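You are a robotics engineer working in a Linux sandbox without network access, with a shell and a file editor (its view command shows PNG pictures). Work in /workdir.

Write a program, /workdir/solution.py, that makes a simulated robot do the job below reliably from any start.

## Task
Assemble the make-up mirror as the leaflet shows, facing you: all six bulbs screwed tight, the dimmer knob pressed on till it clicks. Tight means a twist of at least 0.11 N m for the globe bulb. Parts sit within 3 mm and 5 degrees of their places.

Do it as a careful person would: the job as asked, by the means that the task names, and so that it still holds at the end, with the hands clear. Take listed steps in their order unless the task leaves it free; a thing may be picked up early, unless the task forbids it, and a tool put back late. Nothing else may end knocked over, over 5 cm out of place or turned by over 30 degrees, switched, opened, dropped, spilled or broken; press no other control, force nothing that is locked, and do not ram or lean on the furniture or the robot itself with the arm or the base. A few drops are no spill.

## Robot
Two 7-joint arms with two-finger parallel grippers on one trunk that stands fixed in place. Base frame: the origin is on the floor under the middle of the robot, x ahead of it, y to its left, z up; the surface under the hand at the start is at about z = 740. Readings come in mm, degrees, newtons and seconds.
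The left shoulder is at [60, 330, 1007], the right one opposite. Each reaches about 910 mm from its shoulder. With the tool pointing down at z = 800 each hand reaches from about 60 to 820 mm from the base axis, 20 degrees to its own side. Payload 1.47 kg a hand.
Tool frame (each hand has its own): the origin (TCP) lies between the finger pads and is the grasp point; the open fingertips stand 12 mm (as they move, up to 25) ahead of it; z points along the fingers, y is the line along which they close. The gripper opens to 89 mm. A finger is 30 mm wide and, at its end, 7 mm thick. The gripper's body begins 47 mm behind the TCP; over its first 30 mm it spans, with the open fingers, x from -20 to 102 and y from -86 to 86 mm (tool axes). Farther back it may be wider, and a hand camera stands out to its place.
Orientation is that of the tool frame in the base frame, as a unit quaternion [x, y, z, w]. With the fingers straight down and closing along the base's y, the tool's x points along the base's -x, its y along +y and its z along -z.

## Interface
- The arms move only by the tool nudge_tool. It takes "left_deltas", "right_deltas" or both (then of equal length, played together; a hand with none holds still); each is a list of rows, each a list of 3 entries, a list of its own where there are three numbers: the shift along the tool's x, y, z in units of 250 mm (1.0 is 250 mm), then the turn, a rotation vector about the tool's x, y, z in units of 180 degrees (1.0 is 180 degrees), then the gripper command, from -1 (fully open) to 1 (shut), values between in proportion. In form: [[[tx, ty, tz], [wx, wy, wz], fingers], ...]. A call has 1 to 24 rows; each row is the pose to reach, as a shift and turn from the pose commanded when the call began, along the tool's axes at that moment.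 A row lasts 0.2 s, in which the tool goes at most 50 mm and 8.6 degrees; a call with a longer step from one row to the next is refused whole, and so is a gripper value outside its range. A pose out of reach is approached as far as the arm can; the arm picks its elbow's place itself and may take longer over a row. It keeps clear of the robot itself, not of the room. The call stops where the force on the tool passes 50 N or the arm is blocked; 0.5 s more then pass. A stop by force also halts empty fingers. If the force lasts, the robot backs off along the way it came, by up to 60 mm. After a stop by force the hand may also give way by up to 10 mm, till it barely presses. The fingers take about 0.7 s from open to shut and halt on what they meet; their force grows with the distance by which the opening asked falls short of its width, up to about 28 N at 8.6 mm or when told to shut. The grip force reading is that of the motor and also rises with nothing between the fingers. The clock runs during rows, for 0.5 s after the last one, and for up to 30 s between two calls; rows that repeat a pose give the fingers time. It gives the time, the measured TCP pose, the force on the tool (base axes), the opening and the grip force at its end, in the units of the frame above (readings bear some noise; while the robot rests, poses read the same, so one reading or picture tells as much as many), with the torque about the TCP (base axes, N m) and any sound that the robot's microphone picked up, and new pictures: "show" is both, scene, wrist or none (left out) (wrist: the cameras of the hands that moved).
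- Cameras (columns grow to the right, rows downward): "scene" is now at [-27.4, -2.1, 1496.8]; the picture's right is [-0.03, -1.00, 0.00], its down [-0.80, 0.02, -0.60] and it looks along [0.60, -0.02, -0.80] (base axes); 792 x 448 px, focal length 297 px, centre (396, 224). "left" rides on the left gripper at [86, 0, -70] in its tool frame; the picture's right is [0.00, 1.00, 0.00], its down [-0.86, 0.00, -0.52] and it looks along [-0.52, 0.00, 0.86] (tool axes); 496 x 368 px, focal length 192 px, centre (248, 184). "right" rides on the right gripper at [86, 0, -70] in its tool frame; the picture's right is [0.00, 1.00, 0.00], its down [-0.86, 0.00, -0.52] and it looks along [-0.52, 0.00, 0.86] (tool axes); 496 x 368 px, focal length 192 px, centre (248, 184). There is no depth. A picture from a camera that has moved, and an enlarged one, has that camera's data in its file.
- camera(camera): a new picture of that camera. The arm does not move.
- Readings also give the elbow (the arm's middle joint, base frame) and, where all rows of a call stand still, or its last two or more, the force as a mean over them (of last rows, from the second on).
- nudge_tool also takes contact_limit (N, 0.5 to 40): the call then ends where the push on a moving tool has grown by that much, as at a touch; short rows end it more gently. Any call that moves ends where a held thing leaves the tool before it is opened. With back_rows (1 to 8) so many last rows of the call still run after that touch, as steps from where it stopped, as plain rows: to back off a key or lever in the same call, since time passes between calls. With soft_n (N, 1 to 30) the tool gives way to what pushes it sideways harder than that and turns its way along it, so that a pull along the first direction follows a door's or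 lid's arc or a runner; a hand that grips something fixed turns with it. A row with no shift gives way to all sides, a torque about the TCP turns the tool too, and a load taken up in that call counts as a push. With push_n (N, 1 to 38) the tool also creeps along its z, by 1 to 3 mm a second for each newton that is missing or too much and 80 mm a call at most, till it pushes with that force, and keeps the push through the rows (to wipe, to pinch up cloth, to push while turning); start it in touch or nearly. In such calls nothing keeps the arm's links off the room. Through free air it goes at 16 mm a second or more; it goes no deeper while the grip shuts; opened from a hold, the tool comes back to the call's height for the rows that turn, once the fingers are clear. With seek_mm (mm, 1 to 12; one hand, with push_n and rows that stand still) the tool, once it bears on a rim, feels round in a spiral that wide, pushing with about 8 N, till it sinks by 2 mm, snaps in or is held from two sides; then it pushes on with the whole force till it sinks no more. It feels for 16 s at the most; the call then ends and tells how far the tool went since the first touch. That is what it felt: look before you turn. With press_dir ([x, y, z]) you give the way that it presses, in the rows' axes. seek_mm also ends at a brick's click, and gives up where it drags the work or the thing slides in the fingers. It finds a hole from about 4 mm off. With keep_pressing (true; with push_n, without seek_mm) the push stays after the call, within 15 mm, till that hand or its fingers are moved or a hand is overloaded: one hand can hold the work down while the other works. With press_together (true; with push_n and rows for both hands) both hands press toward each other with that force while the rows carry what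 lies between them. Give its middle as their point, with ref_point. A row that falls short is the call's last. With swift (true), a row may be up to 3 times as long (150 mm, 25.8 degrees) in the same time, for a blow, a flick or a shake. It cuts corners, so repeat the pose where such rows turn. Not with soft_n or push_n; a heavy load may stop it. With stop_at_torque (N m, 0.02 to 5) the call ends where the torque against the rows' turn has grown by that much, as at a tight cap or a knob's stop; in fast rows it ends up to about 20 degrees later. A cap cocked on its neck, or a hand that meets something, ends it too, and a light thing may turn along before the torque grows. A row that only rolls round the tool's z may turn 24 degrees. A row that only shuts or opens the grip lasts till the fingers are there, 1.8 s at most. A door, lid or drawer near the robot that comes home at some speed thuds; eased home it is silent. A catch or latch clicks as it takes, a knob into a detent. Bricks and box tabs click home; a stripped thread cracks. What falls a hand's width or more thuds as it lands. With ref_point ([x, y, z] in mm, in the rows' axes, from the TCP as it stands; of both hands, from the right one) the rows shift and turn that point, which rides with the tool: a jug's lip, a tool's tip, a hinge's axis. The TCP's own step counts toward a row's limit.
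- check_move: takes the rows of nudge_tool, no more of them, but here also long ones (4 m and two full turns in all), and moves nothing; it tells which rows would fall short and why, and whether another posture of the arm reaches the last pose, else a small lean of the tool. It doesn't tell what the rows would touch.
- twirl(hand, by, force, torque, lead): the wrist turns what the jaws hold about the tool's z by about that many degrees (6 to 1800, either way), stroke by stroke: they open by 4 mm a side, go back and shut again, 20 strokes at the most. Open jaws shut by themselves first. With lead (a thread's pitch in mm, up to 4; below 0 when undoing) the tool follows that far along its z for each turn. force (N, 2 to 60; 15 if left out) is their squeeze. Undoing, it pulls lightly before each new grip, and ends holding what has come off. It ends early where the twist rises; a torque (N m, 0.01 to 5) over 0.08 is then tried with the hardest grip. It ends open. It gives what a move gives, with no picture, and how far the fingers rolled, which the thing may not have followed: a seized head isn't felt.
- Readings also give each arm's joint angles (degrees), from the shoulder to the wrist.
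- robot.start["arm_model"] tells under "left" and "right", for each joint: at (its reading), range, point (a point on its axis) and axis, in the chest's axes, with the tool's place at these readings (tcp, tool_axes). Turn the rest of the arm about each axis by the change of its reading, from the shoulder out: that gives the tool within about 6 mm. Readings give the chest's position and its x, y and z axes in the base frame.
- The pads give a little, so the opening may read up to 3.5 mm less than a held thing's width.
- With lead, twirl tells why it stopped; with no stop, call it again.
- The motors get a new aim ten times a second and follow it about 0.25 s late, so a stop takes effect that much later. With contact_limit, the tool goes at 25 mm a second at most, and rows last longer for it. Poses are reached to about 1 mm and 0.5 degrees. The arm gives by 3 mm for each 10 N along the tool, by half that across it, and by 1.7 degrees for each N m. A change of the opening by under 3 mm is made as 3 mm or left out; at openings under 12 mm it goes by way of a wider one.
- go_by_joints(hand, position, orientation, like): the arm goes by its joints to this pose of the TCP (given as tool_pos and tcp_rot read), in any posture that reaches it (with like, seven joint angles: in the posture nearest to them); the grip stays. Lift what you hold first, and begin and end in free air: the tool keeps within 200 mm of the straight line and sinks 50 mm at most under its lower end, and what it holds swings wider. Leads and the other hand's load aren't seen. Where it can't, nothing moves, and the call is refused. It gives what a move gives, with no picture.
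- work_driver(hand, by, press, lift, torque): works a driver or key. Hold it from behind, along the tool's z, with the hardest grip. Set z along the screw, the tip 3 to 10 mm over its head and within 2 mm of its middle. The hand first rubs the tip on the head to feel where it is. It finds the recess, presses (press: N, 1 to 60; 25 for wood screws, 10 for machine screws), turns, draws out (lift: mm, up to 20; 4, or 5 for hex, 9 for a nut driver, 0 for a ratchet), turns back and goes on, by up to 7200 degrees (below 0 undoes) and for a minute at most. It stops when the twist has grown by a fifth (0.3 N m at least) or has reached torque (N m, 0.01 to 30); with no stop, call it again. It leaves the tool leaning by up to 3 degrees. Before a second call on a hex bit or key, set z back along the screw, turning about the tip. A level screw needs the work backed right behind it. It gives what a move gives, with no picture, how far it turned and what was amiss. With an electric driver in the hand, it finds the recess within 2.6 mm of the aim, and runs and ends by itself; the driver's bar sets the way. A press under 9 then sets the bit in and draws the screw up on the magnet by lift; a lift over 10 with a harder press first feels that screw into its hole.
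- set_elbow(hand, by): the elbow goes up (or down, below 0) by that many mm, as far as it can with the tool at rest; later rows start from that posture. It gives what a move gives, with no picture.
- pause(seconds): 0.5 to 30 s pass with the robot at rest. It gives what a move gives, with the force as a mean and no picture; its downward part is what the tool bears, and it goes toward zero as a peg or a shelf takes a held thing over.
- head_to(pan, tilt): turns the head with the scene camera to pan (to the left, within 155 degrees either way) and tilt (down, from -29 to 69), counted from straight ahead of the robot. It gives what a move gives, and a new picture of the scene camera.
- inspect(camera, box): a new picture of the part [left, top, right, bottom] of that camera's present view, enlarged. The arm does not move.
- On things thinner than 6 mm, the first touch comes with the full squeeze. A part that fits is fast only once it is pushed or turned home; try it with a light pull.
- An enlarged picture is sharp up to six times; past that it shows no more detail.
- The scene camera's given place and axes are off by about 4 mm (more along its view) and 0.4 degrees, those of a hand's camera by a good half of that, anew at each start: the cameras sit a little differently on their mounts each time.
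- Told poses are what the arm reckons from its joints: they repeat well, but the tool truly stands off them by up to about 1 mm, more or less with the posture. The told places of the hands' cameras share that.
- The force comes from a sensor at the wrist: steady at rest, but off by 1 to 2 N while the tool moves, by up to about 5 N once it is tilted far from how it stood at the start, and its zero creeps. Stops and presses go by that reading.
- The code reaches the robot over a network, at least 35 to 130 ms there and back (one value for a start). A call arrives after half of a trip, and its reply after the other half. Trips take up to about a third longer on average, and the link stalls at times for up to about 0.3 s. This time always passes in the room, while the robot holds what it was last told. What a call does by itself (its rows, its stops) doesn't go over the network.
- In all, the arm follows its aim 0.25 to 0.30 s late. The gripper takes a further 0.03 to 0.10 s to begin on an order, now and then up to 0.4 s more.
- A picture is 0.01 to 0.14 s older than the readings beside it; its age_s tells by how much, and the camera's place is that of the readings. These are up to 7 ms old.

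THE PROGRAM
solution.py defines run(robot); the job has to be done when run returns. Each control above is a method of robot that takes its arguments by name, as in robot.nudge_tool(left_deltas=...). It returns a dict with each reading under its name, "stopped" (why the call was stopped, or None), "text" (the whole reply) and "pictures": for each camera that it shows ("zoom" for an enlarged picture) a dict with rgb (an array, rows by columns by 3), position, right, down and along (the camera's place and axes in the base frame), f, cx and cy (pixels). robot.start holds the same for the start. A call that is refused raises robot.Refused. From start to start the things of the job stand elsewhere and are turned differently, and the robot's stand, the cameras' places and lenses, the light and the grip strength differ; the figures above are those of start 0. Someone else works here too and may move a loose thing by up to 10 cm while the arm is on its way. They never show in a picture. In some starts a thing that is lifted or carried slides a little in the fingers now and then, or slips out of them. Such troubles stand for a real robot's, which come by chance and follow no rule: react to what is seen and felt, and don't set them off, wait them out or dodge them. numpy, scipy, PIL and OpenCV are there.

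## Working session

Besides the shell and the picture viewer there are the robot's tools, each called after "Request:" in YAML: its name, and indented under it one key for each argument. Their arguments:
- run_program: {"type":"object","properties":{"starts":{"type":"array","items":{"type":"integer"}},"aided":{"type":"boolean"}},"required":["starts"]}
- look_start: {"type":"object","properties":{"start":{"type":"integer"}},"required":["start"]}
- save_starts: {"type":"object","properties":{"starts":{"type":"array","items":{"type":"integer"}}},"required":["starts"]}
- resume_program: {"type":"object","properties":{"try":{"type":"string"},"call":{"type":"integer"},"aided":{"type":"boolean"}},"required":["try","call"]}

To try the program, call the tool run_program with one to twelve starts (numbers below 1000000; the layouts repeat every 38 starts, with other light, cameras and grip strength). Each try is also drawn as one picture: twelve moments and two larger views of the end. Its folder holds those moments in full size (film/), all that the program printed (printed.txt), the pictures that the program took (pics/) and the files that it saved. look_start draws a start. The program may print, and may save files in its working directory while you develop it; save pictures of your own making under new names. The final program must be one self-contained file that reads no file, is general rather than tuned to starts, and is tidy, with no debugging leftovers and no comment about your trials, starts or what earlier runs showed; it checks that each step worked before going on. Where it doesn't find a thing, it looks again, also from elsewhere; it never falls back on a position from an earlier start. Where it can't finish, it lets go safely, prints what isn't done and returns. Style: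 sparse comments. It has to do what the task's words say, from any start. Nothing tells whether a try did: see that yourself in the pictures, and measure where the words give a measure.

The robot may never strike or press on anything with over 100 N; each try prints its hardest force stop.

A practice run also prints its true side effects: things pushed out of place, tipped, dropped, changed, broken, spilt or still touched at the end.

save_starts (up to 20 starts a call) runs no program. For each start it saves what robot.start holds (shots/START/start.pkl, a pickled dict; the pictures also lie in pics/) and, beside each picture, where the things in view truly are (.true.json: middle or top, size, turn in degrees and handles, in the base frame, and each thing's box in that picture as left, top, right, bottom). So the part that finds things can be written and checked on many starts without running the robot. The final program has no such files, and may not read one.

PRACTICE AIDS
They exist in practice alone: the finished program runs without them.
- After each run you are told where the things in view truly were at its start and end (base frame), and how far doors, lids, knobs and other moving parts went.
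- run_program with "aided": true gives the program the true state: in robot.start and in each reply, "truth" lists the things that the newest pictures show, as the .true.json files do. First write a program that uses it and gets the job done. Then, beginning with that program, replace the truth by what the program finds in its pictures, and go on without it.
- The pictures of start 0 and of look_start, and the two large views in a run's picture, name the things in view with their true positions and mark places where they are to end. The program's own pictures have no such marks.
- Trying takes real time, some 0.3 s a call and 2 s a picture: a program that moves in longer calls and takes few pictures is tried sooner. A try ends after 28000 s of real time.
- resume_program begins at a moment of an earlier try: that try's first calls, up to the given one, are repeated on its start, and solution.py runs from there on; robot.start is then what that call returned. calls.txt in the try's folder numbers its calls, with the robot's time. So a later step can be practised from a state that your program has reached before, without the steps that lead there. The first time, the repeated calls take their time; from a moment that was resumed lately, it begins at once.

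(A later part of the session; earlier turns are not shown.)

```bash
cd /workdir && cat src/g_job.py src/h_foot.py
```

```text
# ---------------------------------------------------------------- the job

# How far ahead of the TCP a globe's centre is held: from the side, and end on.
SIDE_DEPTHS, END_DEPTH = (14, 17, 19.5), 8
# How steeply the hand comes at the lying frame's edge.
PITCH = 35
# How far a globe's centre stands out from the socket's mouth.
LOOSE, TIGHT = 37.8, 29.5
# The thread's lead in mm a degree, the degrees for which it surely runs free, and the twist to reach in N m.
LEAD, FREE_TURNS, TWIST = 2.25 / 360, 760, .19


def top_grasp(depth, side, over=0, lean=0):
    """A grasp of the frame's top edge."""
    return turn(X, lean, np.array([0, 120, -9.])) @ pointing((0, 144 - depth, over), -Y, side * X)


def lit(k):
    """The name of the bulb in a socket."""
    return f'bulb in socket {k}'


def facing(T, out, roll):
    """A pose on a thing's z axis that points back at it."""
    return T @ pointing(out * Z, -Z, Y) @ turn(Z, roll)


class Job(Bench):

    def __init__(self, robot):
        super().__init__(robot)
        self.righted, self.raised, self.stand = False, None, None
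        self.turned, self.tight, self.laid = {}, set(), set()

    def prepare(self):
        self.find_walls()
        self.survey()
        for arm in self.arms:
            if 'frame' not in self.places:
                self.search('frame')
            self.calibrate(arm)
            arm.park()
        F = self.places['frame']
        picture = self.scene.look(apply(F, SOCKETS), 35)
        fit([picture], frame_outline, F, (.3, .3, .3, .05, .05, .1), 12, mount=(4, 4, 8, .4, .4, .4))
        self.forget('leaflet', 'rest')
        self.calibrated = True
        self.survey()
        self.sweep('bulb')

    # -- bulbs into the holders

    def lying(self):
        return [name for name in self.loose('bulb') if not self.holder_under(self.spot(name))]

    def stand_bulbs(self, chosen):
        """Stands the chosen bulbs in the holders, where the hand can take them end on."""
        waiting, arm = set(), None
        for _ in range(16):
            names = [name for name in chosen() if name not in waiting]
            if not names:
                return
            name = min(names, key=lambda n: (self.arms_by(self.spot(n))[0] is not arm, n not in self.seen, self.spot(n)[0]))
            arm = self.arms_by(self.spot(name))[0]
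            arm.other.park()
            point = self.spot(name)
            try:
                for away in (None, 90 * arm.sign, 180):
                    if name in self.places and name not in self.seen:
                        self.look_round(arm, point, away)
                if name in chosen():
                    self.stand_bulb(arm, name)
                    waiting = set()
            except Moved:
                continue
            except Cramped:
                if arm.held:
                    raise
                waiting.add(name)

    def crowding(self, point, *parts):
        """Whether a bulb here would hinder the taking of a part that is still loose."""
        for name in set(parts or SEATS) & set(self.places) - self.fitted:
            if name in ROUND and norm((self.spot(name) - point)[:2]) < ROUND[name][2] + 48:
                return True
            if name == 'frame':
                globe = Room({'globe': [(shift(point), (0, 0, 0), GLOBE)]})
                if all(globe.hand_clearance(between(way[:3], 15, 8), hand_balls(48)).min() < 5 for way in self.frame_ways()):
                    return True
        return False

    def in_the_way(self, *parts):
        """The bulbs that hinder the taking of these parts, or that lie by the place of the foot."""
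        return [name for name in self.loose('bulb') if self.crowding(self.spot(name), *parts) or
                (not parts or 'foot' in parts) and name in self.lying() and
                any(within(T, (150, 105), self.spot(name)) for T in (self.places.get('foot', self.stand), self.stand))]

    def bulb_places(self, arm, name, hinders):
        """(cost, pose) of a bulb stood in a free holder or, once, laid on a free spot."""
        places = []
        for holder in self.loose('holder'):
            T = bulb_at(self.spot(holder) + (BULB_TIP - 13) * Z, -Z)
            across = self.arms_by(T[:3, 3])[0] is not arm
            gap = self.room.hand_clearance([T, shift(-20 * Z) @ T], as_balls(SHAPES['bulb']), (name, holder, 'table', *self.loose('board')))
            if gap.min() > 0 and not self.crowding(T[:3, 3]) and (self.in_a_row > 1 or not across):
                places += [(30 * across, T @ turn(Z, roll)) for roll in range(0, 360, 30)]
        spots = np.array([self.table + (x, arm.sign * y, 0) for x in range(90, 400, 30) for y in range(210, 500, 30)])
        gaps = self.room.clearance(spots[:, None] + 10 * Z, 0, (name, 'table')) * [not self.crowding(p + GLOBE * Z) for p in spots]
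        i = np.argmax(np.minimum(gaps, 90) - .05 * norm(spots - (450, 330 * arm.sign, TABLE)))
        if gaps[i] > 55 and name not in self.laid and (places or hinders):
            places += [(25, leaning(spots[i] + (GLOBE + .5) * Z, 69, toward, roll)) for toward in (-45, 0, 45) for roll in range(0, 360, 30)]
        return places

    def place_costs(self, arm, name, places, grasps):
        poses = np.array([T for _, T in places])[None] @ np.array(grasps)[:, None]
        cost = np.array([c for c, _ in places]) + arm.strain(poses)
        ok = np.isfinite(cost) & (poses[..., 2, 2] < -.2) & (np.abs(poses[..., 2, 1]) < .55)
        gaps = np.full(cost.shape, -1.)
        gaps[ok] = self.roomy(poses[ok], 51, (name,))
        return cost + np.where(gaps > 1.5, np.maximum(0, 5 - gaps), np.inf)

    def stand_bulb(self, arm, name):
        B, places = self.places[name], self.bulb_places(arm, name, name in self.in_the_way())
        base = yaw_of(pointing(B[:3, 3], Z, B[:3, 2] + 1e-6 * X))
        poses = np.array([leaning(B[:3, 3], tilt, base + toward, roll - toward) @ shift(0, 0, -depth) for depth in SIDE_DEPTHS
                          for tilt in (0, 15, 30, 42, 54) for toward in ((0, 30, -30, 60, -60, 90, -90, 180) if tilt else (0,))
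                          for roll in (*range(-45, 46, 15), *range(135, 226, 15))]).reshape(len(SIDE_DEPTHS), -1, 4, 4)
        clear = self.grip_room(poses.reshape(-1, 4, 4), 2 * GLOBE, name).reshape(len(poses), -1) > .5
        grasps = inv(B) @ poses[clear & (clear.cumsum(0) == 1) & np.isfinite(arm.strain(poses))]
        grasps = grasps[np.abs(grasps[:, 2, 1]) < .72]
        if not len(grasps) or not places:
            raise Cramped('a bulb is hemmed in')
        axis = grasps[:, 2, :3]
        costs = self.place_costs(arm, name, places, grasps).min(1) + norm(grasps[:, :3, 3])
        costs += np.interp(np.abs(axis[:, 1]), (0, .52, .72), (0, 4, 25)) + 5 * (axis[:, 0] < 0) - 3 * axis[:, 2]
        self.take(arm, name, [(c, G, None) for c, G in zip(costs, grasps)], 2 * GLOBE, fit_bulb)
        self.lift(arm)
        self.check_hold(arm, 2 * GLOBE, fit_carried)
        costs = self.place_costs(arm, name, places, [arm.grasp])[0]
        ways = [(c, [shift(0, 0, 60) @ P, P, P @ shift(0, 0, -65)]) for c, (_, T) in zip(costs, places) for P in [T @ arm.grasp]]
        T = places[arm.reach(ways)][1]
        holder = self.holder_under(T[:3, 3])
        self.check_hold(arm, 2 * GLOBE, fit_carried)
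        arm.move(shift(0, 0, 17) @ T @ arm.grasp, step=20, settle=1)
        if not holder:
            arm.move(T @ arm.grasp, step=2, settle=1, contact_limit=2.5)
        elif not arm.insert(T, -Z, 7):
            raise Trouble('a bulb does not go into its holder')
        self.release(arm, 51)
        self.note(name, T)
        if not holder:
            self.seen.discard(name)
            return self.laid.add(name)
        share, B = fit_limb(arm.camera.look(T[:3, 3], 48), T)
        if share < .45 or not self.holder_under(B[:3, 3]):
            raise Trouble('a bulb does not stay in its holder')

    # -- 1: the foot

    def foot_goal(self, ignored=()):
        """A clear place near the robot where the foot, with the frame in it, faces the robot."""
        rest = self.spot('rest')
        poses = np.array([flat(rest[0] + x, self.table[1] + y, TABLE, -90) for x in range(150, 330, 5) for y in range(-90, 91, 10)])
        frame = as_balls([(SEATS['frame'] @ S, half, r) for S, half, r in SHAPES['frame'][:1]])
        body, bulbs = np.vstack([as_balls(SHAPES['foot']), frame]), set(self.lying()) - set(ignored)
        gaps = self.room.hand_clearance(poses, body, ('foot', 'table', *self.fitted, *ignored))
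        elbow_room = self.room.hand_clearance(poses, body, set(self.room.things) - bulbs)
        x, y = poses[:, 0, 3], poses[:, 1, 3]
        cost = x / 8 + np.abs(y) / 60 + (y - self.table[1]) ** 2 / 2500 + np.maximum(0, 13 - gaps) * 2 + np.maximum(0, 50 - elbow_room) / 8
        return poses[np.argmin(cost)]

    def foot_path(self, A, B):
        """A cost and poses that carry the foot from A to B, as low as can be."""
        body, swing = as_balls(SHAPES['foot']), wrap(yaw_of(B) - yaw_of(A))
        middle = (A[:3, 3] + B[:3, 3]) / 2
        turning = sorted((middle + (x, y, 0) for x in range(-30, 91, 20) for y in range(-90, 91, 30)),
                         key=lambda p: norm(p - A[:3, 3]) + norm(p - B[:3, 3]))
        for height in (9, 24, 80):
            up = shift(0, 0, height)
            for point in [None] + turning:
                turns = [] if point is None else [flat(*point, yaw_of(A) + swing * s) for s in (0, .5, 1)]
                path = [up @ T for T in (A, *turns, B)]
                gaps = self.room.hand_clearance(path[:1] + between(path, 15, 6), body, ('foot', 'table', *self.fitted))
                ramp = np.arange(len(gaps)) * 1.5 - .5
                if (gaps > np.minimum(7, np.minimum(gaps[0] + ramp, gaps[-1] + ramp[::-1]))).all():
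                    return height / 4 + len(gaps) / 10, path + [B]
        return np.inf, [B]

    def foot_paths(self, A, goal):
        """(cost, path) for carrying the foot to its goal or a part of the way."""
        body, swing = as_balls(SHAPES['foot']), wrap(yaw_of(goal) - yaw_of(A))
        ends = [(0, goal)]
        for share in (.7, .5, .3, 0):
            stops = np.array([shift(x, y, 0) @ goal @ turn(Z, (share - 1) * swing) for x in range(0, 91, 10) for y in range(-60, 61, 20)])
            stops = stops[self.room.hand_clearance(stops, body, ('foot', 'table', *self.fitted)) > 10]
            ends += [(15 + abs(swing) * (1 - share) / 8, B) for B in stops[np.argsort(norm(stops[:, :3, 3] - goal[:3, 3]))[:1]]
                     if abs(swing) * share > 15 or norm(B[:3, 3] - A[:3, 3]) > 30]
        return [(base + cost, path) for base, B in ends for cost, path in [self.foot_path(A, B)]]

    def take_foot(self, goal):
        """Grips the foot's block, across it or by its ends; gives the arm and the way to carry it."""
        A, tries = self.places['foot'], []
        paths = self.foot_paths(A, goal)
        for size, across, base in ((33.5, 0, 0), (65.5, 90, 6)):
            grasps = [(base + tilt / 15, leaning(SLOT - (15 - tilt / 9) * Z, tilt, across + toward, roll) @ shift(0, 0, 12 - tip_depth(size)))
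                      for tilt in (0, 12, 24, 36, 46) for toward in (0, 180)[:2 if tilt else 1] for roll in (0, 180)]
            tries += [(arm, size, [(c + cost + arm.strain(np.array(path) @ G).max(), G, path) for c, G in grasps for cost, path in paths])
                      for arm in self.arms]
        for arm, size, moves in sorted(tries, key=lambda t: min(cost + t[0].strain(A @ G) for cost, G, _ in t[2])):
            arm.other.park()
            try:
                return arm, moves[self.take(arm, 'foot', moves, size, fit_foot, 105)][2]
            except Cramped:
                continue
        raise Cramped('the foot is out of reach')

    def look_at_foot(self, arm, local=(0, 0, 20)):
        point = apply(self.places['foot'], local)
        self.hover(arm, point, 230)
        picture = arm.camera.look(point, 140)
        score, T = match(picture, foot_outline, [self.places['foot'] @ turn(Z, a) for a in range(-6, 7, 2)], 12)
        share, T = fit_foot(picture, T)
        if share < .5:
            raise Trouble('the foot is not where it was')
        self.note('foot', T)
        return T

    def turn_foot(self):
        self.stand = self.foot_goal(self.lying())
        self.stand_bulbs(lambda: self.in_the_way('foot'))
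        goal = self.stand = self.foot_goal()
        for _ in range(5):
            A = self.places['foot']
            if abs(wrap(yaw_of(A) + 90)) < 2 and norm(A[:3, 3] - goal[:3, 3]) < 12:
                return self.fitted.add('foot')
            arm, path = self.take_foot(goal)
            arm.move(shift(0, 0, path[0][2, 3] - TABLE) @ arm.pose, step=6, settle=1)
            arm.move(*[T @ arm.grasp for T in path[1:-1]], step=15, swing=6, settle=1)
            arm.move(shift(0, 0, 8) @ path[-1] @ arm.grasp, step=20)
            arm.move(path[-1] @ arm.grasp, step=2, settle=1)
            self.release(arm, arm.opening + 14)
            self.note('foot', path[-1])
            self.look_at_foot(arm)
        raise Trouble('the foot does not face the robot')

    # -- 2 and 3: the knob and the dish

    def fetch_round(self, name, size, refit, depths, rolls):
        """Brings the knob or the dish over its seat on the foot; gives the arm that holds it."""
        arm, seat = self.arms_by(self.spot(name))[0], SEATS[name]
        arm.other.park()
        self.look_round(arm, self.spot(name))
        share, T = refit(arm.camera.look(self.spot(name), size), self.places[name])
        if share < .45:
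            raise Trouble(f'the {name} is not where it was')
        self.note(name, T)
        seats = np.array([self.places['foot'] @ seat @ turn(Z, roll) for roll in rolls])
        grasps = [(tilt / 6 - depth / 3, leaning(-depth * Z, tilt, toward, roll) @ shift(0, 0, -tip_depth(size) - tilt / 4))
                  for depth in depths for tilt in (0, 14, 28) for toward in range(0, 360, 20) for roll in ((0, 180) if tilt else (0,))]

        def costs(G):
            gaps = self.roomy(seats @ G, size + 11, skip=(name,))
            return arm.strain(seats @ G) + np.where(gaps > .5, np.maximum(0, 5 - gaps), np.inf)

        grasps = [(c + costs(G).min(), G, None) for c, G in grasps]
        try:
            self.take(arm, name, grasps, size, refit, spare=2 + 2 * self.in_a_row)
        except Cramped:
            self.stand_bulbs(lambda: self.in_the_way(name))
            arm.other.park()
            self.take(arm, name, grasps, size, refit)
        self.lift(arm)
        self.check_hold(arm, size, refit)
        ways = [(c, [shift(0, 0, up) @ S @ arm.grasp for up in (75, 0)]) for c, S in zip(costs(arm.grasp), seats)]
        seat = seat @ turn(Z, rolls[arm.reach(ways)])
        picture = arm.camera.look(apply(self.places['foot'] @ seat, -15 * Z), 75)
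        share, T = fit_foot(picture, self.places['foot'])
        if share < .3:
            raise Trouble('the foot is not where it was')
        self.note('foot', T)
        arm.move(shift(0, 0, 28) @ T @ seat @ arm.grasp, step=20, settle=1)
        self.check_hold(arm, size, refit)
        return arm, T @ seat

    def fit_knob(self):
        arm, seat = self.fetch_round('knob', 26, fit_knob, (14.5, 12), (0,))
        for _ in range(3):
            arm.move(shift(0, 0, 17) @ seat @ arm.grasp, step=6, settle=1)
            self.check_hold(arm, 26, fit_knob)
            if norm(rotvec(inv(seat) @ arm.load)) < 2.5:
                break
        if not arm.insert(seat, -Z, 10, step=1.5):
            raise Trouble('the knob does not find its shaft')
        # Pressed straight down, the outstretched arm would drag the knob outward.
        inward = unit((arm.chain.points[1] - seat[:3, 3]) * (1, 1, 0))
        for push in (12, 17, 21):
            if not self.snaps:
                arm.press(unit(.2 * inward - Z), push, 8)
        self.release(arm, 37)
        self.fitted.add('knob')
        self.note('knob', seat)

    def press_knob(self):
        """Presses a knob that has not clicked yet with the shut fingers."""
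        arm = self.arms_by(self.spot('knob'))[0]
        arm.other.park()
        seat = self.look_at_foot(arm, SHAFT) @ SEATS['knob']
        share, T = fit_knob(arm.camera.look(seat[:3, 3], 35), shift(0, 0, 5) @ seat)
        if share < .5 or norm((T - seat)[:2, 3]) > 4:
            self.fitted.remove('knob')
            raise Trouble('the knob is not on its shaft')
        top = apply(seat, 8 * Z)
        pokes = np.array([leaning(top, tilt, 0, roll) @ shift(0, 0, -tip_depth(0)) for tilt in (0, 12) for roll in range(0, 360, 30)])
        gaps = self.roomy(shift(0, 0, -8) @ pokes, 0, skip=('knob', 'foot'))
        ways = [(arm.strain(P) if gap > 3 else np.inf, [shift(0, 0, 60) @ P, P]) for P, gap in zip(pokes, gaps)]
        P = pokes[arm.reach(ways, width=0)]
        arm.move(shift(0, 0, 5) @ P, step=20, settle=1)
        arm.press(-Z, 36, 15)
        self.snaps += P[2, 3] - arm.pose[2, 3] > 7
        arm.move(shift(0, 0, 60) @ arm.pose, step=20)
        if not self.snaps:
            raise Trouble('the knob does not click')

    def fit_dish(self):
        arm, seat = self.fetch_round('dish', 56, fit_dish, (16, 12), range(0, 360, 20))
        arm.move(shift(0, 0, 9) @ seat @ arm.grasp, step=10, settle=1)
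        if not arm.insert(seat, -Z, 2.8, step=1.5):
            raise Trouble('the dish does not go into its ring')
        self.release(arm, 67)
        share, T = fit_dish(arm.camera.look(seat[:3, 3], 45), seat)
        if share < .45 or norm(T[:3, 3] - seat[:3, 3]) > 3 or angle(T[:3, 2], Z) > 4:
            raise Trouble('the dish does not sit in its ring')
        self.fitted.add('dish')
```

```bash
cd /workdir && cat src/i_frame.py src/j_bulbs.py
```

```text
    # -- 4: the frame

    def frame_ways(self):
        """The two ways of the hand to the top edge of the lying frame, and on up."""
        return [[shift(0, 0, 70) @ G @ shift(0, 0, -50), G @ shift(0, 0, -30), G, shift(0, 0, 170) @ G @ shift(0, 0, 60)]
                for G in (self.places['frame'] @ top_grasp(16, side, 11, PITCH) for side in (-1, 1))]

    def frame_askew(self):
        off = inv(self.places['rest']) @ self.places['frame']
        return norm((off[:3, 3] - 2 * Y) / (25, 5, 4)) > 1 or norm(rotvec(off) / (1.5, 1.5, 6)) > 1

    def reseat_frame(self, arm):
        """Draws the frame back into its place on the rest, by a socket that goes ahead."""
        F, goal = self.places['frame'], self.places['rest'] @ shift(0, 2, 0)
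        ahead = apply(inv(F), goal[:3, 3]) + 30 * F[2, :3] * (-1, -1, 0)
        grasps = [(-s[:2] @ unit(ahead[:2]) / 15, facing(shift(s), tip_depth(23) - 13, roll), [goal]) for s in SOCKETS for roll in range(0, 360, 30)]

        def refit(picture, T):
            socket = min(SOCKETS, key=lambda s: norm(apply(T, s) - arm.pose[:3, 3]))
            share, M = fit([picture], mouth_outline, T @ shift(socket), (4, 4, 1, 0, 0, 0), 3)
            return share, M @ shift(-socket)

        self.take(arm, 'frame', grasps, 23, refit, 130)
        arm.held, end = None, goal @ arm.grasp
        over = shift(0, 0, 6) @ end
        if not arm.move(shift(0, 0, over[2, 3] - arm.pose[2, 3]) @ arm.pose, over, step=6, swing=2, settle=1, contact_limit=12):
            arm.move(end, step=2, settle=1)
        arm.grip(34)
        arm.move(shift(0, 0, 70) @ arm.pose, step=25)
        self.survey()
        if 'frame' not in self.places or self.frame_askew():
            raise Trouble('the frame lies askew on its rest')

    def raise_frame(self, arm):
        """Takes the frame by its top edge, tips it up on its tongue, takes it deeper and lifts it."""
        F, ways, width = self.places['frame'], self.frame_ways(), 48

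        def tipped(degrees):
            T = turn(F[:3, 0], min(degrees, 17), apply(F, (0, -100, -9))) @ F
            return turn(F[:3, 0], max(degrees - 17, 0), apply(T, TONGUE_END - 9 * Z)) @ T

        gaps = [self.room.hand_clearance(between(way[:3], 15, 8), hand_balls(width), ('frame',)).min() for way in ways]
        side = (-1, 1)[arm.reach([(max(0, 8 - gap) if gap > 0 else np.inf, way) for gap, way in zip(gaps, ways)], width=width)]
        picture = arm.camera.look(apply(F, SOCKETS), 20)
        share, F = settle(picture, frame_outline, F)
        if share < .4:
            raise Trouble('the frame is not where it was')
        G = F @ top_grasp(16, side, 11, PITCH)
        arm.move(G @ shift(0, 0, -30), settle=1)
        if arm.move(G, step=6, settle=1, contact_limit=6):
            raise Trouble('the fingers met something by the frame')
        share, T = settle(self.scene.look(apply(F, SOCKETS), 30), frame_outline, F)
        if share < .3 or norm((T - F)[:3, 3]) > 5:
            raise Trouble('the frame is not where it was')
        if not 26 < arm.grip(0) < 40:
            arm.grip(width)
            raise Trouble('the fingers missed the frame')
        arc = [G] + [tipped(a) @ top_grasp(18, side, 0, PITCH - a) for a in (6, 12, 17, 23, 29, PITCH)]
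        arm.move(*arc[1:], step=15, settle=1)
        arm.grip(26)
        arm.move(arm.pose @ shift(0, 0, 36), step=10, settle=1)
        if not 14 < arm.grip(0) < 24:
            raise Trouble('the frame left the fingers')
        arm.held, arm.grasp = 'frame', top_grasp(54, side)
        self.raised = arm.side, arm.grasp, arc
        self.forget('frame')
        arm.move(shift(0, 0, 90) @ arm.pose, step=15, settle=1)

    def lay_frame(self):
        """Lays the frame back on its rest, the way it was raised."""
        side, grasp, arc = self.raised
        arm = getattr(self, side)
        if arm is not self.bearer:
            self.hand_over(arm.other, [grasp])
        stand = arc[-1] @ shift(0, 0, 36) @ inv(grasp) @ arm.grasp
        arm.travel(shift(0, 0, 90) @ stand, stand, step=25)
        arm.move(shift(0, 0, 10) @ stand, step=20)
        arm.move(stand, step=2, contact_limit=3)
        arm.grip(26)
        arm.move(arc[-1], step=10, settle=1)
        arm.grip(0)
        arm.move(*arc[-2::-1], step=15, settle=1)
        self.release(arm, 48)
        self.note('frame', self.places['rest'])
        self.survey()

    def see_frame(self, camera, T, doubt=(6, 6, 6, 3, 3, 3)):
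        picture = camera.look(apply(T, [*SOCKETS, TONGUE_END]), 30)
        guess = match(picture, frame_outline, [T @ turn(Z, a) for a in range(-8, 9)], 20)[1]
        return best(fit([picture], frame_outline, G, doubt, 4) for G in (T, guess))

    def check_frame(self, arm, doubt):
        """Looks how the frame hangs in the fingers."""
        if not 14 < arm.opening < 25:
            raise Slipped('the frame left the fingers')
        share, T = self.see_frame(self.scene, arm.load, doubt)
        if share < .45:
            raise Trouble('the frame is not seen in the fingers')
        arm.grasp = inv(T) @ arm.pose
        return T

    def hand_over(self, giver, grasps):
        """The other hand takes the upright frame by one of these grasps."""
        taker, sign = giver.other, getattr(self, self.raised[0]).sign
        places = [pose((x, self.table[1] / 2 + y * sign, z), np.array([-Y, Z, -X]).T)
                  for x, y, z in ((450, 20, 1020), (420, 50, 1020), (480, 0, 1040), (400, 80, 1040))]
        costs = [i + taker.strain(U @ np.array(grasps) @ shift(0, 0, -90)).min() for i, U in enumerate(places)]
        U = places[giver.reach([(cost, [U @ giver.grasp]) for cost, U in zip(costs, places)], step=30)]
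        giver.move(U @ giver.grasp, settle=1)
        U = self.check_frame(giver, (3, 3, 1, 1, 1, 3))
        self.note('frame', U)
        try:
            G = U @ grasps[taker.reach([(0, [U @ G @ shift(0, 0, -90), U @ G]) for G in grasps], width=45)]
        finally:
            self.forget('frame')
        if taker.move(G, step=6, settle=1, contact_limit=6) or not 14 < taker.grip(0) < 24:
            taker.move(taker.pose, width=45, settle=3)
            taker.move(G @ shift(0, 0, -90), step=25)
            raise Trouble('the other hand missed the frame')
        giver.grip(50)
        giver.held, taker.held, taker.grasp = None, 'frame', inv(U) @ G
        giver.move(giver.pose @ shift(0, 0, -85), step=25)

    def fit_frame(self):
        if not self.bearer:
            self.stand_bulbs(lambda: self.lying() + self.in_the_way('frame'))
            arm = self.left if self.places['frame'][1, 1] > 0 else self.right
            arm.other.park()
            if self.frame_askew():
                self.reseat_frame(arm)
            self.raise_frame(arm)
        if self.bearer.side == self.raised[0]:
            sign = self.bearer.sign
            self.hand_over(self.bearer, [pointing((62 * sign, 45, 0), -sign * X, side * Y) for side in (1, -1)])
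        arm = self.bearer
        self.insert_frame(arm)
        arm.press(-Z, 8, 5)
        self.release(arm, 45, 70)
        self.fitted.add('frame')
        seat = self.places['foot'] @ SEATS['frame']
        share, T = self.see_frame(self.scene, seat)
        self.note('frame', T if share > .6 else seat)

    def insert_frame(self, arm):
        """Dips a corner of the tongue into the slot, leans it against the slot's walls, rights it and lowers it."""
        side, foot = -arm.sign, self.places['foot']
        corner, nook = TONGUE_END + (23 * side, 0, 9), SLOT + (23.6 * side, -9.6, 0)

        def at(inset, height, tilt):
            lean = turn(X, 12 * tilt) @ turn(Y, 5 * side * tilt) @ pose(rotation=SEATS['frame'][:3, :3])
            return foot @ shift(nook + (-side * inset, inset, height)) @ lean @ shift(-corner) @ arm.grasp

        def felt():
            return apply(inv(foot) @ arm.load, corner) - nook

        arm.travel(at(3, 40, 0), at(3, 10, 1), at(0, -32, 0), step=25, skip=('foot',))
        for _ in range(3):
            arm.move(at(3, 18, 0), step=15, settle=1)
            self.check_frame(arm, (3, 3, .5, .2, .2, 3))
            share, T = fit_foot(self.scene.look(foot[:3, 3], 110), foot)
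            if share < .3 or norm(T[:3, 3] - foot[:3, 3]) > 4:
                raise Trouble('the foot is not where it was')
            nook = SLOT + (23.6 * side, -9.6, 0)
            arm.move(at(3, 14, 1), at(3, 5, 1), step=12, swing=3, settle=1)
            arm.move(at(3, -4.5, 1), step=1.5, settle=1, contact_limit=2)
            depth = felt()[2]
            if depth < -2:
                arm.move(at(-2.5, depth - .5, 1), step=2, settle=1)
                nook = nook + felt() * (1, 1, 0)
                arm.move(at(-.5, depth - .5, 1), at(-.5, min(depth - 1.5, -4), 0), step=8, swing=2)
                arm.move(at(-.3, -8, 0), at(.5, -14, 0), at(.5, -35, 0), step=3, contact_limit=5)
                if felt()[2] < -27:
                    return
            arm.move(shift(0, 0, 15 - felt()[2]) @ arm.pose, step=6)
        raise Trouble('the frame does not go into its slot')

    # -- 5: the bulbs

    def fetch_bulb(self, arm, name):
        """Takes a standing bulb end on and draws it out of its holder."""
        floor = self.spot(self.holder_under(self.spot(name))) - 13 * Z

        def refit(picture, T):
            share, centre = fit_globe(picture, match(picture, globe_outline, [shift(T[:3, 3])], 12, 1)[1][:3, 3])
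            aside = norm((centre - floor)[:2])
            return share * (aside < 13), pointing(centre, floor - centre if aside > 3.5 else -Z, T[:3, 0])

        self.note(name, bulb_at(level(self.spot(name), floor[2] + BULB_TIP), -Z))
        grasps = [(0, turn(Z, roll) @ shift(0, 0, -END_DEPTH), None) for roll in range(0, 360, 15)]
        self.take(arm, name, grasps, 2 * GLOBE, refit, square=True)
        taken = arm.pose
        arm.move(taken @ shift(0, 0, -20), taken @ shift(0, 0, -70), step=20, settle=1)
        self.check_bulb(arm)
        arm.source = taken @ inv(arm.grasp)

    def check_bulb(self, arm):
        """Looks how a bulb held end on sits in the fingers."""
        picture = arm.camera.look(apply(arm.load, [0 * Z, 22 * Z]), 27)
        share, B = fit_held(picture, arm.load)
        if abs(arm.opening - 2 * GLOBE + 1.5) > 5:
            raise Slipped('the bulb left the fingers')
        if share < .45:
            raise Trouble('the bulb is not seen in the fingers')
        arm.grasp = inv(pointing(B[:3, 3], B[:3, 2], arm.pose[:3, 0])) @ arm.pose

    def socket(self, k, mouth=None):
        """A socket's pose; a seen mouth tells how the frame leans in its slot."""
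        if mouth is None:
            return self.places['frame'] @ shift(SOCKETS[k])
        M = self.places['foot'] @ SEATS['frame'] @ shift(SOCKETS[k])
        lean = np.degrees((apply(inv(M), mouth)[2] + 1) / (SOCKETS[k] - TONGUE_END)[1])
        M = pose(mouth, (M @ turn(X, np.clip(lean, -2.3, 2.3)))[:3, :3])
        self.note('frame', M @ shift(-SOCKETS[k]))
        return M

    def face_socket(self, arm, k, grasp, width=None):
        """Brings the hand before a socket, with room for long strokes; gives their first roll and their span."""
        M, rolls = self.socket(k), np.arange(0, 675, 15)
        gaps = self.roomy([facing(M, TIGHT + END_DEPTH, roll) for roll in rolls], 50, ('frame', lit(k)), ())
        sweeps = [(first, span, gaps[(rolls >= first) & (rolls <= first + span)].min())
                  for span in (300, 255, 210, 165, 135, 105) for first in rolls[:24]]
        ways = [(3000 / span + max(0, 12 - gap) / 3 if gap > 4 else np.inf,
                 [facing(M, out, first + roll) @ grasp for out, roll in ((85, 0), (LOOSE, 0), (LOOSE, span / 2), (TIGHT, span))])
                for first, span, gap in sweeps]
        return sweeps[arm.reach(ways, width=width)][:2]

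    def see_socket(self, arm, k):
        M = self.socket(k)
        picture = arm.camera.look(M[:3, 3], 32)
        M = match(picture, mouth_outline, [M @ shift(0, 0, out) for out in (0, -6, 6, -12, 12)], 12, 1)[1]
        share, M = fit([picture], mouth_outline, M, (4, 4, 6, 0, 0, 0), 1.5)
        if share < .55:
            raise Trouble('a socket is not where it was')
        return self.socket(k, M[:3, 3])

    def standing_out(self, arm):
        """How far the held globe is seen to stand out from the socket."""
        share, out = fit_collar(arm.camera.look(apply(arm.load, LOOSE * Z), 26), arm.load)
        return out if share > .5 else np.nan

    def start_thread(self, arm, k, first, span):
        """Sets the held bulb into a socket and turns it till the thread holds it against a light pull."""
        for push in (1, 1.5, 2, 2.5):
            M = self.see_socket(arm, k)
            self.check_bulb(arm)
            if angle(arm.grasp[:3, 2], Z) > 9:
                raise Trouble('the bulb sits askew in the fingers')
            axis = inv(arm.grasp)
            arm.move(facing(M, 44, first) @ arm.grasp, step=15, settle=1)
            arm.move(facing(M, LOOSE - push, first) @ arm.grasp, step=1.5, settle=1, contact_limit=4)
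            if not self.standing_out(arm) > LOOSE + 1.5:
                start = arm.pose
                cocked = arm.roll(span, span * LEAD, 8, axis, stop_at_torque=.12)
                before, turned = self.standing_out(arm), rolled(start, arm.pose)
                if not cocked:
                    resisted = arm.move(arm.pose @ shift(0, 0, -2.5), step=1.25, settle=1, contact_limit=4)
                    if resisted or max(before - 1.5, TIGHT + 2) < self.standing_out(arm) < min(before + 1.5, LOOSE - .3):
                        return turned
                arm.roll(-turned, -turned * LEAD, 8, axis)
            if arm.move(facing(M, 50, first) @ arm.grasp, step=2, contact_limit=4):
                return 0
            arm.move(facing(M, 85, first) @ arm.grasp, settle=1)
        raise Trouble('a bulb does not catch in its socket')

    def regrip(self, arm, k, first):
        """Shuts the open fingers on a globe that sits in its socket."""
        out = max(TIGHT, LOOSE - self.turned[k] * LEAD)
        B = facing(self.socket(k), out, first)
        share, B = fit_limb(arm.camera.look(B[:3, 3], 34), B, 12)
        if share < .55:
            self.see_socket(arm, k)
            del self.turned[k]
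            self.fitted.remove(lit(k))
            self.forget(lit(k))
            raise Slipped('a bulb fell out of its socket')
        B = facing(self.socket(k, apply(B, out * Z)), out, first)
        self.note(lit(k), B)
        arm.move(B @ shift(0, 0, -END_DEPTH), step=15, settle=1)
        idle = arm.twist
        if abs(arm.grip(0) - 2 * GLOBE + 1.5) > 4:
            raise Trouble('the fingers missed a bulb')
        return idle

    def tighten(self, arm, k, first, span):
        """Turns a started bulb stroke by stroke, at last in small steps, till it holds the twist."""
        seated = self.turned[k] > FREE_TURNS + 150
        for _ in range(20):
            idle, start = self.regrip(arm, k, first), arm.pose
            for pace, end in ((22, min(span, FREE_TURNS - self.turned[k])), (8, span)):
                rest = end - rolled(start, arm.pose)
                if rest > 2 * pace and not seated:
                    seated = arm.roll(rest, rest * LEAD, pace, stop_at_torque=.12)
            steps = 0
            while seated and rolled(start, arm.pose) < span and idle - arm.twist < TWIST:
                arm.roll(3, pace=3)
                steps += 1
                seated = steps < 3 or idle - arm.twist > .06
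            held, turned = arm.twist, rolled(start, arm.pose)
            self.turned[k] += turned
            arm.grip(49)
            if arm.twist - held > TWIST - .02 and self.turned[k] > FREE_TURNS:
                self.tight.add(k)
                return arm.move(arm.pose @ shift(0, 0, -65), step=25)
            seated = seated or arm.twist - held > .09
            arm.roll(-turned)
        raise Trouble('a bulb does not come tight')

    def fit_bulb(self):
        """Screws in one more bulb."""
        for k in set(self.turned) - self.tight:
            arm = self.arms[k % 2]
            arm.other.park()
            return self.tighten(arm, k, *self.face_socket(arm, k, shift(0, 0, -END_DEPTH), 49))
        name = self.next_bulb()
        arm = self.arms_by(self.spot(name))[0]
        k = max(set(range(6)) - self.tight, key=lambda k: (self.arms[k % 2] is arm, k))
        self.fetch_bulb(arm, name)
        first, span = self.face_socket(arm, k, arm.grasp)
        start = facing(self.socket(k), 0, first)
        self.turned[k] = self.start_thread(arm, k, first, span)
        self.fitted.add(lit(k))
        self.note(lit(k), arm.load)
        arm.grip(49)
        arm.held = None
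        arm.roll(-rolled(start, arm.pose))
        self.tighten(arm, k, first, span)

    def frame_lean(self):
        """How far the middle of the finished frame stands ahead of its place."""
        seat = self.places['foot'] @ SEATS['frame']
        picture = self.scene.look(apply(seat, SOCKETS + TIGHT * Z), 35)
        share, T = fit([picture], lamps_outline, seat @ shift(TONGUE_END), (1, .5, 1, 3, 1.5, 1), 8)
        if share < .5:
            raise Trouble('the mirror is not where it was')
        return apply(inv(seat) @ T, -TONGUE_END)[2]

    def right_frame(self):
        """The bulbs tip the frame forward. Tipping it back slides its tongue to the slot's front wall, which holds it upright."""
        arm = self.arms_by(self.spot('foot'))[0]
        for push, limit in ((12, 1.5), (14, 3), (15, 3)):
            self.survey()
            if self.frame_lean() < limit:
                break
            top = self.places['foot'] @ SEATS['frame'] @ shift(0, 112, 9)
            pokes = np.array([facing(top, tip_depth(0), roll) for roll in range(0, 360, 15)])
            gaps = self.roomy(pokes @ shift(0, 0, push), 0, ('frame',), ())
            ways = [(max(0, 20 - gap) if gap > 8 else np.inf, [P @ shift(0, 0, -90), P]) for P, gap in zip(pokes, gaps)]
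            P = pokes[arm.reach(ways, width=0)]
            arm.move(P @ shift(0, 0, -18), step=25, settle=1)
            arm.move(P @ shift(0, 0, push), step=3, settle=1, contact_limit=6)
            arm.move(P @ shift(0, 0, -12), step=2)
            arm.move(P @ shift(0, 0, -90), step=25)
        self.righted = True

    def next_bulb(self):
        """The name of a bulb that stands in a holder and has been looked at."""
        for _ in range(6):
            if not self.loose('bulb'):
                self.search('bulb')
            self.stand_bulbs(self.lying)
            standing = [name for name in self.loose('bulb') if name not in self.lying()]
            if not standing:
                break
            name = min(standing, key=lambda n: (self.arms_by(self.spot(n))[0].parked, self.spot(n)[0]))
            arm = self.arms_by(self.spot(name))[0]
            arm.other.park()
            if name in self.seen:
                return name
            self.look_round(arm, self.spot(name))
        raise Trouble('no bulb can be taken end on')
```

```bash
cd /workdir && cat src/k_run.py; cat dev/e17.py; cat dev/dbg.py; cat dev/mk.sh
```

```text
    # -- setbacks

    def sweep(self, kind):
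        """Looks over the table with the hands' cameras while something of this kind is missing."""
        for x, y in ((330, 200), (130, 330), (480, 160), (380, 430), (130, 100)):
            for arm in self.arms:
                if not self.missing(kind):
                    return
                point = self.table + (x, y * arm.sign, 0)
                arm.other.park()
                try:
                    picture = self.look_round(arm, point, reach=190)
                except Cramped:
                    continue
                if kind in ROUND:
                    self.note_round(kind, picture, point, 190)
                elif kind != 'bulb':
                    (self.note_foot if kind == 'foot' else self.note_frame)(picture, point, 190)

    def search(self, kind):
        """Looks for a missing thing with the scene camera, then with the hands' cameras."""
        self.survey()
        self.sweep(kind)
        if not self.loose(kind):
            raise Trouble(f'no {kind} is to be seen')

    def set_down(self, arm):
        """Puts the held thing back where it was taken, or failing that straight down."""
        T = arm.source
        try:
            if arm.held != 'foot':
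                if arm.load[2, 3] < TABLE + 85:
                    arm.move(shift(0, 0, 30) @ arm.pose, step=5, contact_limit=8)
                arm.travel(*[shift(0, 0, up) @ T @ arm.grasp for up in (60, 0)])
                arm.move(shift(0, 0, 17) @ T @ arm.grasp, step=20)
                if self.holder_under(T[:3, 3]):
                    arm.insert(T, -Z, 7)
        except Slipped:
            return
        except Trouble as trouble:
            print(f'Setback: {trouble}.')
        arm.move(shift(0, 0, TABLE - arm.pose[2, 3]) @ arm.pose, step=5, contact_limit=2.5)

    def clear_hand(self, arm):
        """Lets go of what the hand holds, unless it is the frame, and draws it back from what is near."""
        if arm.held and arm.grip(0) > 10:
            if arm is self.bearer:
                return arm.move(shift(0, 0, 40) @ arm.pose, step=10, contact_limit=15)
            self.set_down(arm)
        arm.held = None
        if arm.width < arm.opening - 3:
            arm.grip(min(89, arm.opening + 10))
        if self.room.hand_clearance(arm.pose, arm.balls()) < 30:
            arm.move(arm.pose @ shift(0, 0, -65), step=15, contact_limit=15)

    def next_step(self):
        if not self.calibrated:
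            return self.prepare
        if 'knob' in self.fitted and 'foot' in self.fitted and not self.snaps:
            return self.press_knob
        for name, step in (('foot', self.turn_foot), ('knob', self.fit_knob), ('dish', self.fit_dish), ('frame', self.fit_frame)):
            if name not in self.fitted:
                if self.bearer:
                    return step if name == 'frame' else self.lay_frame
                return step if name in self.places else lambda: self.search(name)
        return self.fit_bulb if len(self.tight) < 6 else None if self.righted else self.right_frame

    def work(self):
        """Takes the steps in their order; after a setback it clears the hands, looks again and goes on."""
        unsure = False
        while self.in_a_row < 6 and self.setbacks < 25:
            try:
                if unsure:
                    for arm in self.arms:
                        self.clear_hand(arm)
                    self.survey() if self.calibrated else None
                    unsure = False
                step = self.next_step()
                if step is None:
                    self.survey()
                    if self.next_step() is None:
                        return
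                else:
                    step()
                    self.in_a_row, self.left.vain, self.right.vain = 0, [], []
            except Exception as trouble:
                print(f'Setback: {trouble}.')
                self.in_a_row, self.setbacks, unsure = self.in_a_row + 1, self.setbacks + 1, True
                for arm in self.arms:
                    arm.vain.append(arm.pose)

    def finish(self):
        for arm in self.arms:
            for act in (self.lay_frame if self.bearer else lambda: None, lambda: self.clear_hand(arm), arm.park):
                try:
                    act()
                except Exception as trouble:
                    print(f'Setback: {trouble}.')
        undone = [f'the {name} is not in place' for name in ('foot', 'knob', 'dish', 'frame') if name not in self.fitted]
        undone += [f'{6 - len(self.tight)} of the bulbs are not tight'] * (len(self.tight) < 6)
        print('Not done: ' + '; '.join(undone) + '.' if undone else 'The mirror is assembled and all six bulbs are tight.')


def run(robot):
    job = Job(robot)
    job.work()
    job.finish()
N = {}
def nth(tag, n):
    N[tag] = N.get(tag, 0) + 1
    if N[tag] == n: print('@@ FAULT', tag); return True
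def drop(arm):
    arm.grip(arm.opening + 14); arm.grip(0); raise Slipped('injected drop')
def hook(cls, name, before=None, after=None):
    f = getattr(cls, name)
    def g(s, *a, **k):
        r = before(s, *a) if before else None
        if r is not None: return r
        r = f(s, *a, **k)
        if after: after(s, *a)
        return r
    setattr(cls, name, g)
def faults(*kinds):
    if 'knob' in kinds: hook(Arm, 'press', lambda arm, way, force, *a: True if arm.held == 'knob' and force > 10 else None)
    if 'side' in kinds: hook(Bench, 'lift', after=lambda j, arm: arm.held.startswith('bulb') and nth('side', 2) and drop(arm))
    if 'dropknob' in kinds: hook(Bench, 'lift', after=lambda j, arm: arm.held == 'knob' and nth('dropknob', 1) and drop(arm))
    if 'dropdish' in kinds: hook(Bench, 'lift', after=lambda j, arm: arm.held == 'dish' and nth('dropdish', 1) and drop(arm))
    if 'end' in kinds: hook(Job, 'fetch_bulb', after=lambda j, arm, name: nth('end', 2) and drop(arm))
    def moved(j, arm):
        if nth('lay', 1):
            arm.move(shift(0, 0, 1) @ arm.pose); j.fitted.discard('foot'); raise Trouble('injected: the foot is not where it was')
    if 'lay' in kinds: hook(Job, 'insert_frame', moved)
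    def loose(j, arm, k, first, span):
        if k >= 4 and nth('socket', 2):
            M = j.see_socket(arm, k); arm.move(facing(M, 46, first) @ arm.grasp, step=15, settle=1); return 0
    if 'socket' in kinds: hook(Job, 'start_thread', loose)
def run(robot):
    faults('knob', 'side', 'end', 'lay', 'socket')
    go(begin(robot))


# ---- development only
import time as _time, pickle as _pickle, builtins as _b, os as _os, traceback as _tb
np.set_printoptions(precision=2, suppress=True, linewidth=200)
_LOG = None if _os.environ.get('FAKE') else open('log.txt', 'w')
def print(*a, **k):
    if a and str(a[0]).startswith('Setback'):
        e = __import__('sys').exc_info()[1]
        if not isinstance(e, Trouble): _b.print('BUG', _tb.format_exc()[-900:], file=_LOG); _b.print('BUG', repr(e))
        _b.print(*a)
    _b.print(*a, **k, file=_LOG, flush=True)
def _f(v, d=1): return '[' + ' '.join(f'{x:.{d}f}' for x in v) + ']'
def _call(job, name, **k):
    try: r = getattr(job.robot, name)(**k)
    except job.robot.Refused as e: print('REFUSED', name, _f(k.get('like', []), 0), e); raise
    job.state = r = {**job.state, **r}; job.calls = getattr(job, 'calls', 0) + 1; job.snaps += 'heard: snap' in r['text']
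    for t in r.get('truth') or []:
        if name in ('inspect', 'camera'): job.__dict__.setdefault('truths', []).append((job.calls, t))
    if name in ('inspect', 'camera'):
        if k['camera'] != 'scene' and name == 'inspect' and _os.environ.get('CAMLOG', ''):
            print('   cam', _f((inv(getattr(job, k['camera']).pose) @ camera_pose(r['pictures']['zoom']))[:3, 3], 2))
        return r
    h = k.get('hand') or ('left' if 'left_deltas' in k else 'right' if 'right_deltas' in k else getattr(job, '_h', 'left'))
    job._h = h
    extra = [l for l in r['text'].split('\n') if not l.startswith(('t:', 'left_', 'right_', 'chest', 'head pan', 'truth', 'left joints', 'right joints'))]
    o = ' '.join(f'{a}={b}' for a, b in k.items() if a not in ('left_deltas', 'right_deltas', 'hand', 'position', 'orientation', 'like', 'press_dir', 'ref_point'))
    n = len(k.get(h + '_deltas', []))
    if 'like' in k: o += f"like={_f(k['like'], 0)} off={np.abs(np.array(k['like']) - r[h + '_joint angles']).max():.0f}"
    print(f"#{job.calls} t={r['t']} {name[:4]}{n or ''} {h[0].upper()} {o} p={_f(r[h+'_tool_pos'])} F={_f(r[h+'_contact_force'])} T={_f(r[h+'_torque'],2)} op={r[h+'_opening']} q={_f(r[h+'_joint angles'],0)}", ' | '.join(extra)[:300])
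    return r
Bench.call = _call
def _wrap(cls, name, after=None, quiet=False):
    f = getattr(cls, name)
    def g(self, *a, **k):
        quiet or print(f'>> {name}', *[x.side if isinstance(x, Arm) else x for x in a if isinstance(x, (str, Arm))]); t = _time.process_time()
        try: r = f(self, *a, **k)
        except Trouble as e: print(f'!! {name}: {e}'); raise
        if after: after(self, r, *a)
        return r
    setattr(cls, name, g)
def tcentre(name, T):
    k = name.split()[0]
    return apply(T, {'bulb': (0, 0, 10.7), 'knob': (0, 0, -9), 'dish': (0, 0, -13), 'foot': (0, 0, 27), 'frame': (0, -31, 8), 'board': (0, 0, 2.5)}[k])
def versus(job, name, T, tag=''):
    """compares a pose with the newest truth"""
    key = {'bulb': 'globe', 'frame': 'mirror frame'}.get(name.split()[0], name.split()[0]); c = tcentre(name, T)
    L = [(n, t) for n, t in getattr(job, 'truths', [])[-150:] if key in t['name']]
    if not L: return
    near = [(n, t) for n, t in L if norm(np.array(t['centre']) - c) < 25] or L
    n, t = max(near, key=lambda x: (x[0], -norm(np.array(x[1]['centre']) - c)))
    tilt = angle(T[:3, 2], -Z if key == 'globe' else Z)
    print(f"   {tag} {name} at {_f(c)} err {_f(c - t['centre'])} yaw {yaw_of(T):.1f}/{t['yaw']} tilt {tilt:.1f}/{t['tilt']} (#{n})")
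def _places(job, r, *a):
    for n, T in job.places.items():
        if n.split()[0] in ('bulb', 'knob', 'dish', 'foot', 'frame') and n not in job.fitted and (not a or norm(T[:3, 3] - a[1]) < 150): versus(job, n, T)
_wrap(Bench, 'survey', _places); _wrap(Bench, 'look_round', _places)
_wrap(Bench, 'calibrate', lambda j, r, arm: (print('   mount', arm.camera.mount), versus(j, 'frame', j.places['frame'])))
_wrap(Bench, 'take', lambda j, r, arm, *a: print('   grasp', _f(inv(arm.grasp)[:3, 3]), 'axis', _f(arm.grasp[2, :3], 2), 'tool', _f(arm.pose[:3, 2], 2)))
_wrap(Job, 'look_at_foot', lambda j, r, *a: versus(j, 'foot', r))
_wrap(Bench, 'check_hold', lambda j, r, arm, *a: (print('   grasp', _f(inv(arm.grasp)[:3, 3]), 'axis', _f(arm.grasp[2, :3], 2)), versus(j, arm.held, arm.load)))
for _n in ('stand_bulb', 'turn_foot', 'fit_knob', 'press_knob', 'fit_dish', 'fit_frame', 'lay_frame', 'reseat_frame', 'raise_frame', 'hand_over', 'insert_frame', 'fit_bulb', 'clear_hand', 'set_down', 'search'):
    if hasattr(Job, _n): _wrap(Job, _n)
def save(job, tag):
    S = {k: v for k, v in job.__dict__.items() if not callable(v) and k not in ('robot', 'left', 'right', 'arms', 'scene', 'room', 'truths', 'state')}
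    D = dict(S=S, things=job.room.things, start=job.first, lens=job.scene.lens, smount=job.scene.mount, state={k: v for k, v in job.state.items() if k != 'pictures'},
             arms=[dict(mount=a.camera.mount, **{k: v for k, v in a.__dict__.items() if k not in ('job', 'room', 'chain', 'camera', 'other')}) for a in job.arms])
    S.pop('first'); _pickle.dump(D, open(f'state_{tag}.pkl', 'wb')); print(f'== saved {tag} at call {job.calls}')
def begin(robot, path=None):
    if not path:
        job = Job(robot); job.first = robot.start; return job
    D = _pickle.load(open(path, 'rb')); now = robot.start
    class R:
        start, Refused = D['start'], robot.Refused
        def __getattr__(s, n): return getattr(robot, n)
    job = Job(R()); job.first = D['start']; job.state = {**D['state'], **now, 'pictures': {'scene': D['lens']}}
    job.scene = Camera(job, 'scene', lambda: np.eye(4)); job.scene.mount = D['smount']; job.__dict__.update(D['S']); job.room.things = D['things']
    for a, d in zip(job.arms, D['arms']): a.camera.mount = d.pop('mount'); a.__dict__.update(d)
    return job
def steps(job, *names):
    try:
        for n in names: getattr(job, n)(); save(job, n)
    except Exception:
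        print(_tb.format_exc()[-700:]); _b.print('FAILED', _tb.format_exc()[-100:]); save(job, 'failed'); return True
def _show(name, f):
    def after(j, r, *a): print(f'   {name}:', f(j, r, *a))
    _wrap(Job, name, after, True)
_show('check_bulb', lambda j, r, arm: f"grasp {_f(inv(arm.grasp)[:3, 3], 2)} axis {_f(arm.grasp[2, :3], 3)}")
_show('see_socket', lambda j, r, arm, k: f"{k} {_f(r[:3, 3])} z {_f(r[:3, 2], 3)} vs seat {_f(apply(inv(j.places['foot'] @ SEATS['frame'] @ shift(SOCKETS[k])), r[:3, 3]))}")
_show('face_socket', lambda j, r, *a: r)
_show('standing_out', lambda j, r, *a: f'{r:.1f}')
_show('start_thread', lambda j, r, *a: r)
_show('regrip', lambda j, r, arm, k, *a: f"idle {r:.3f} turned {j.turned[k]:.0f} at {_f(j.spot(lit(k)))}")
_show('tighten', lambda j, r, arm, k, *a: f"turned {j.turned[k]:.0f}")
_show('check_frame', lambda j, r, arm, *a: (versus(j, 'frame', r), f"grasp {_f(arm.grasp[:3, 3])} {_f(rotvec(arm.grasp))}")[1])
def _next(job, _f0=Job.next_step):
    step = _f0(job)
    if step and job.scene and hasattr(job, 'first'): save(job, f'c{job.calls}')
    if 'knob' in job.fitted: versus(job, 'knob', job.places['knob'])
    if getattr(job, 'until', None) and job.until(job): raise KeyboardInterrupt
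    return step
Job.next_step = _next
def go(job, until=None):
    job.until = until
    try:
        job.work(); job.finish()
    except KeyboardInterrupt: pass
    except Exception:
        print(_tb.format_exc()[-1200:]); _b.print('CRASH', _tb.format_exc()[-150:]); save(job, 'failed')
    _b.print('setbacks', job.setbacks, 'fitted', len(job.fitted), 'tight', len(job.tight), 'cpu', int(_time.process_time()))
_show('frame_lean', lambda j, r: (versus(j, 'frame', j.places['foot'] @ SEATS['frame']), versus(j, 'foot', j.places['foot']), f'{r:.2f}')[2])
_wrap(Job, 'right_frame')
cd /workdir; cat src/*.py dev/dbg.py dev/$1.py > solution.py; python3 -c "import ast;ast.parse(open('solution.py').read())"
```

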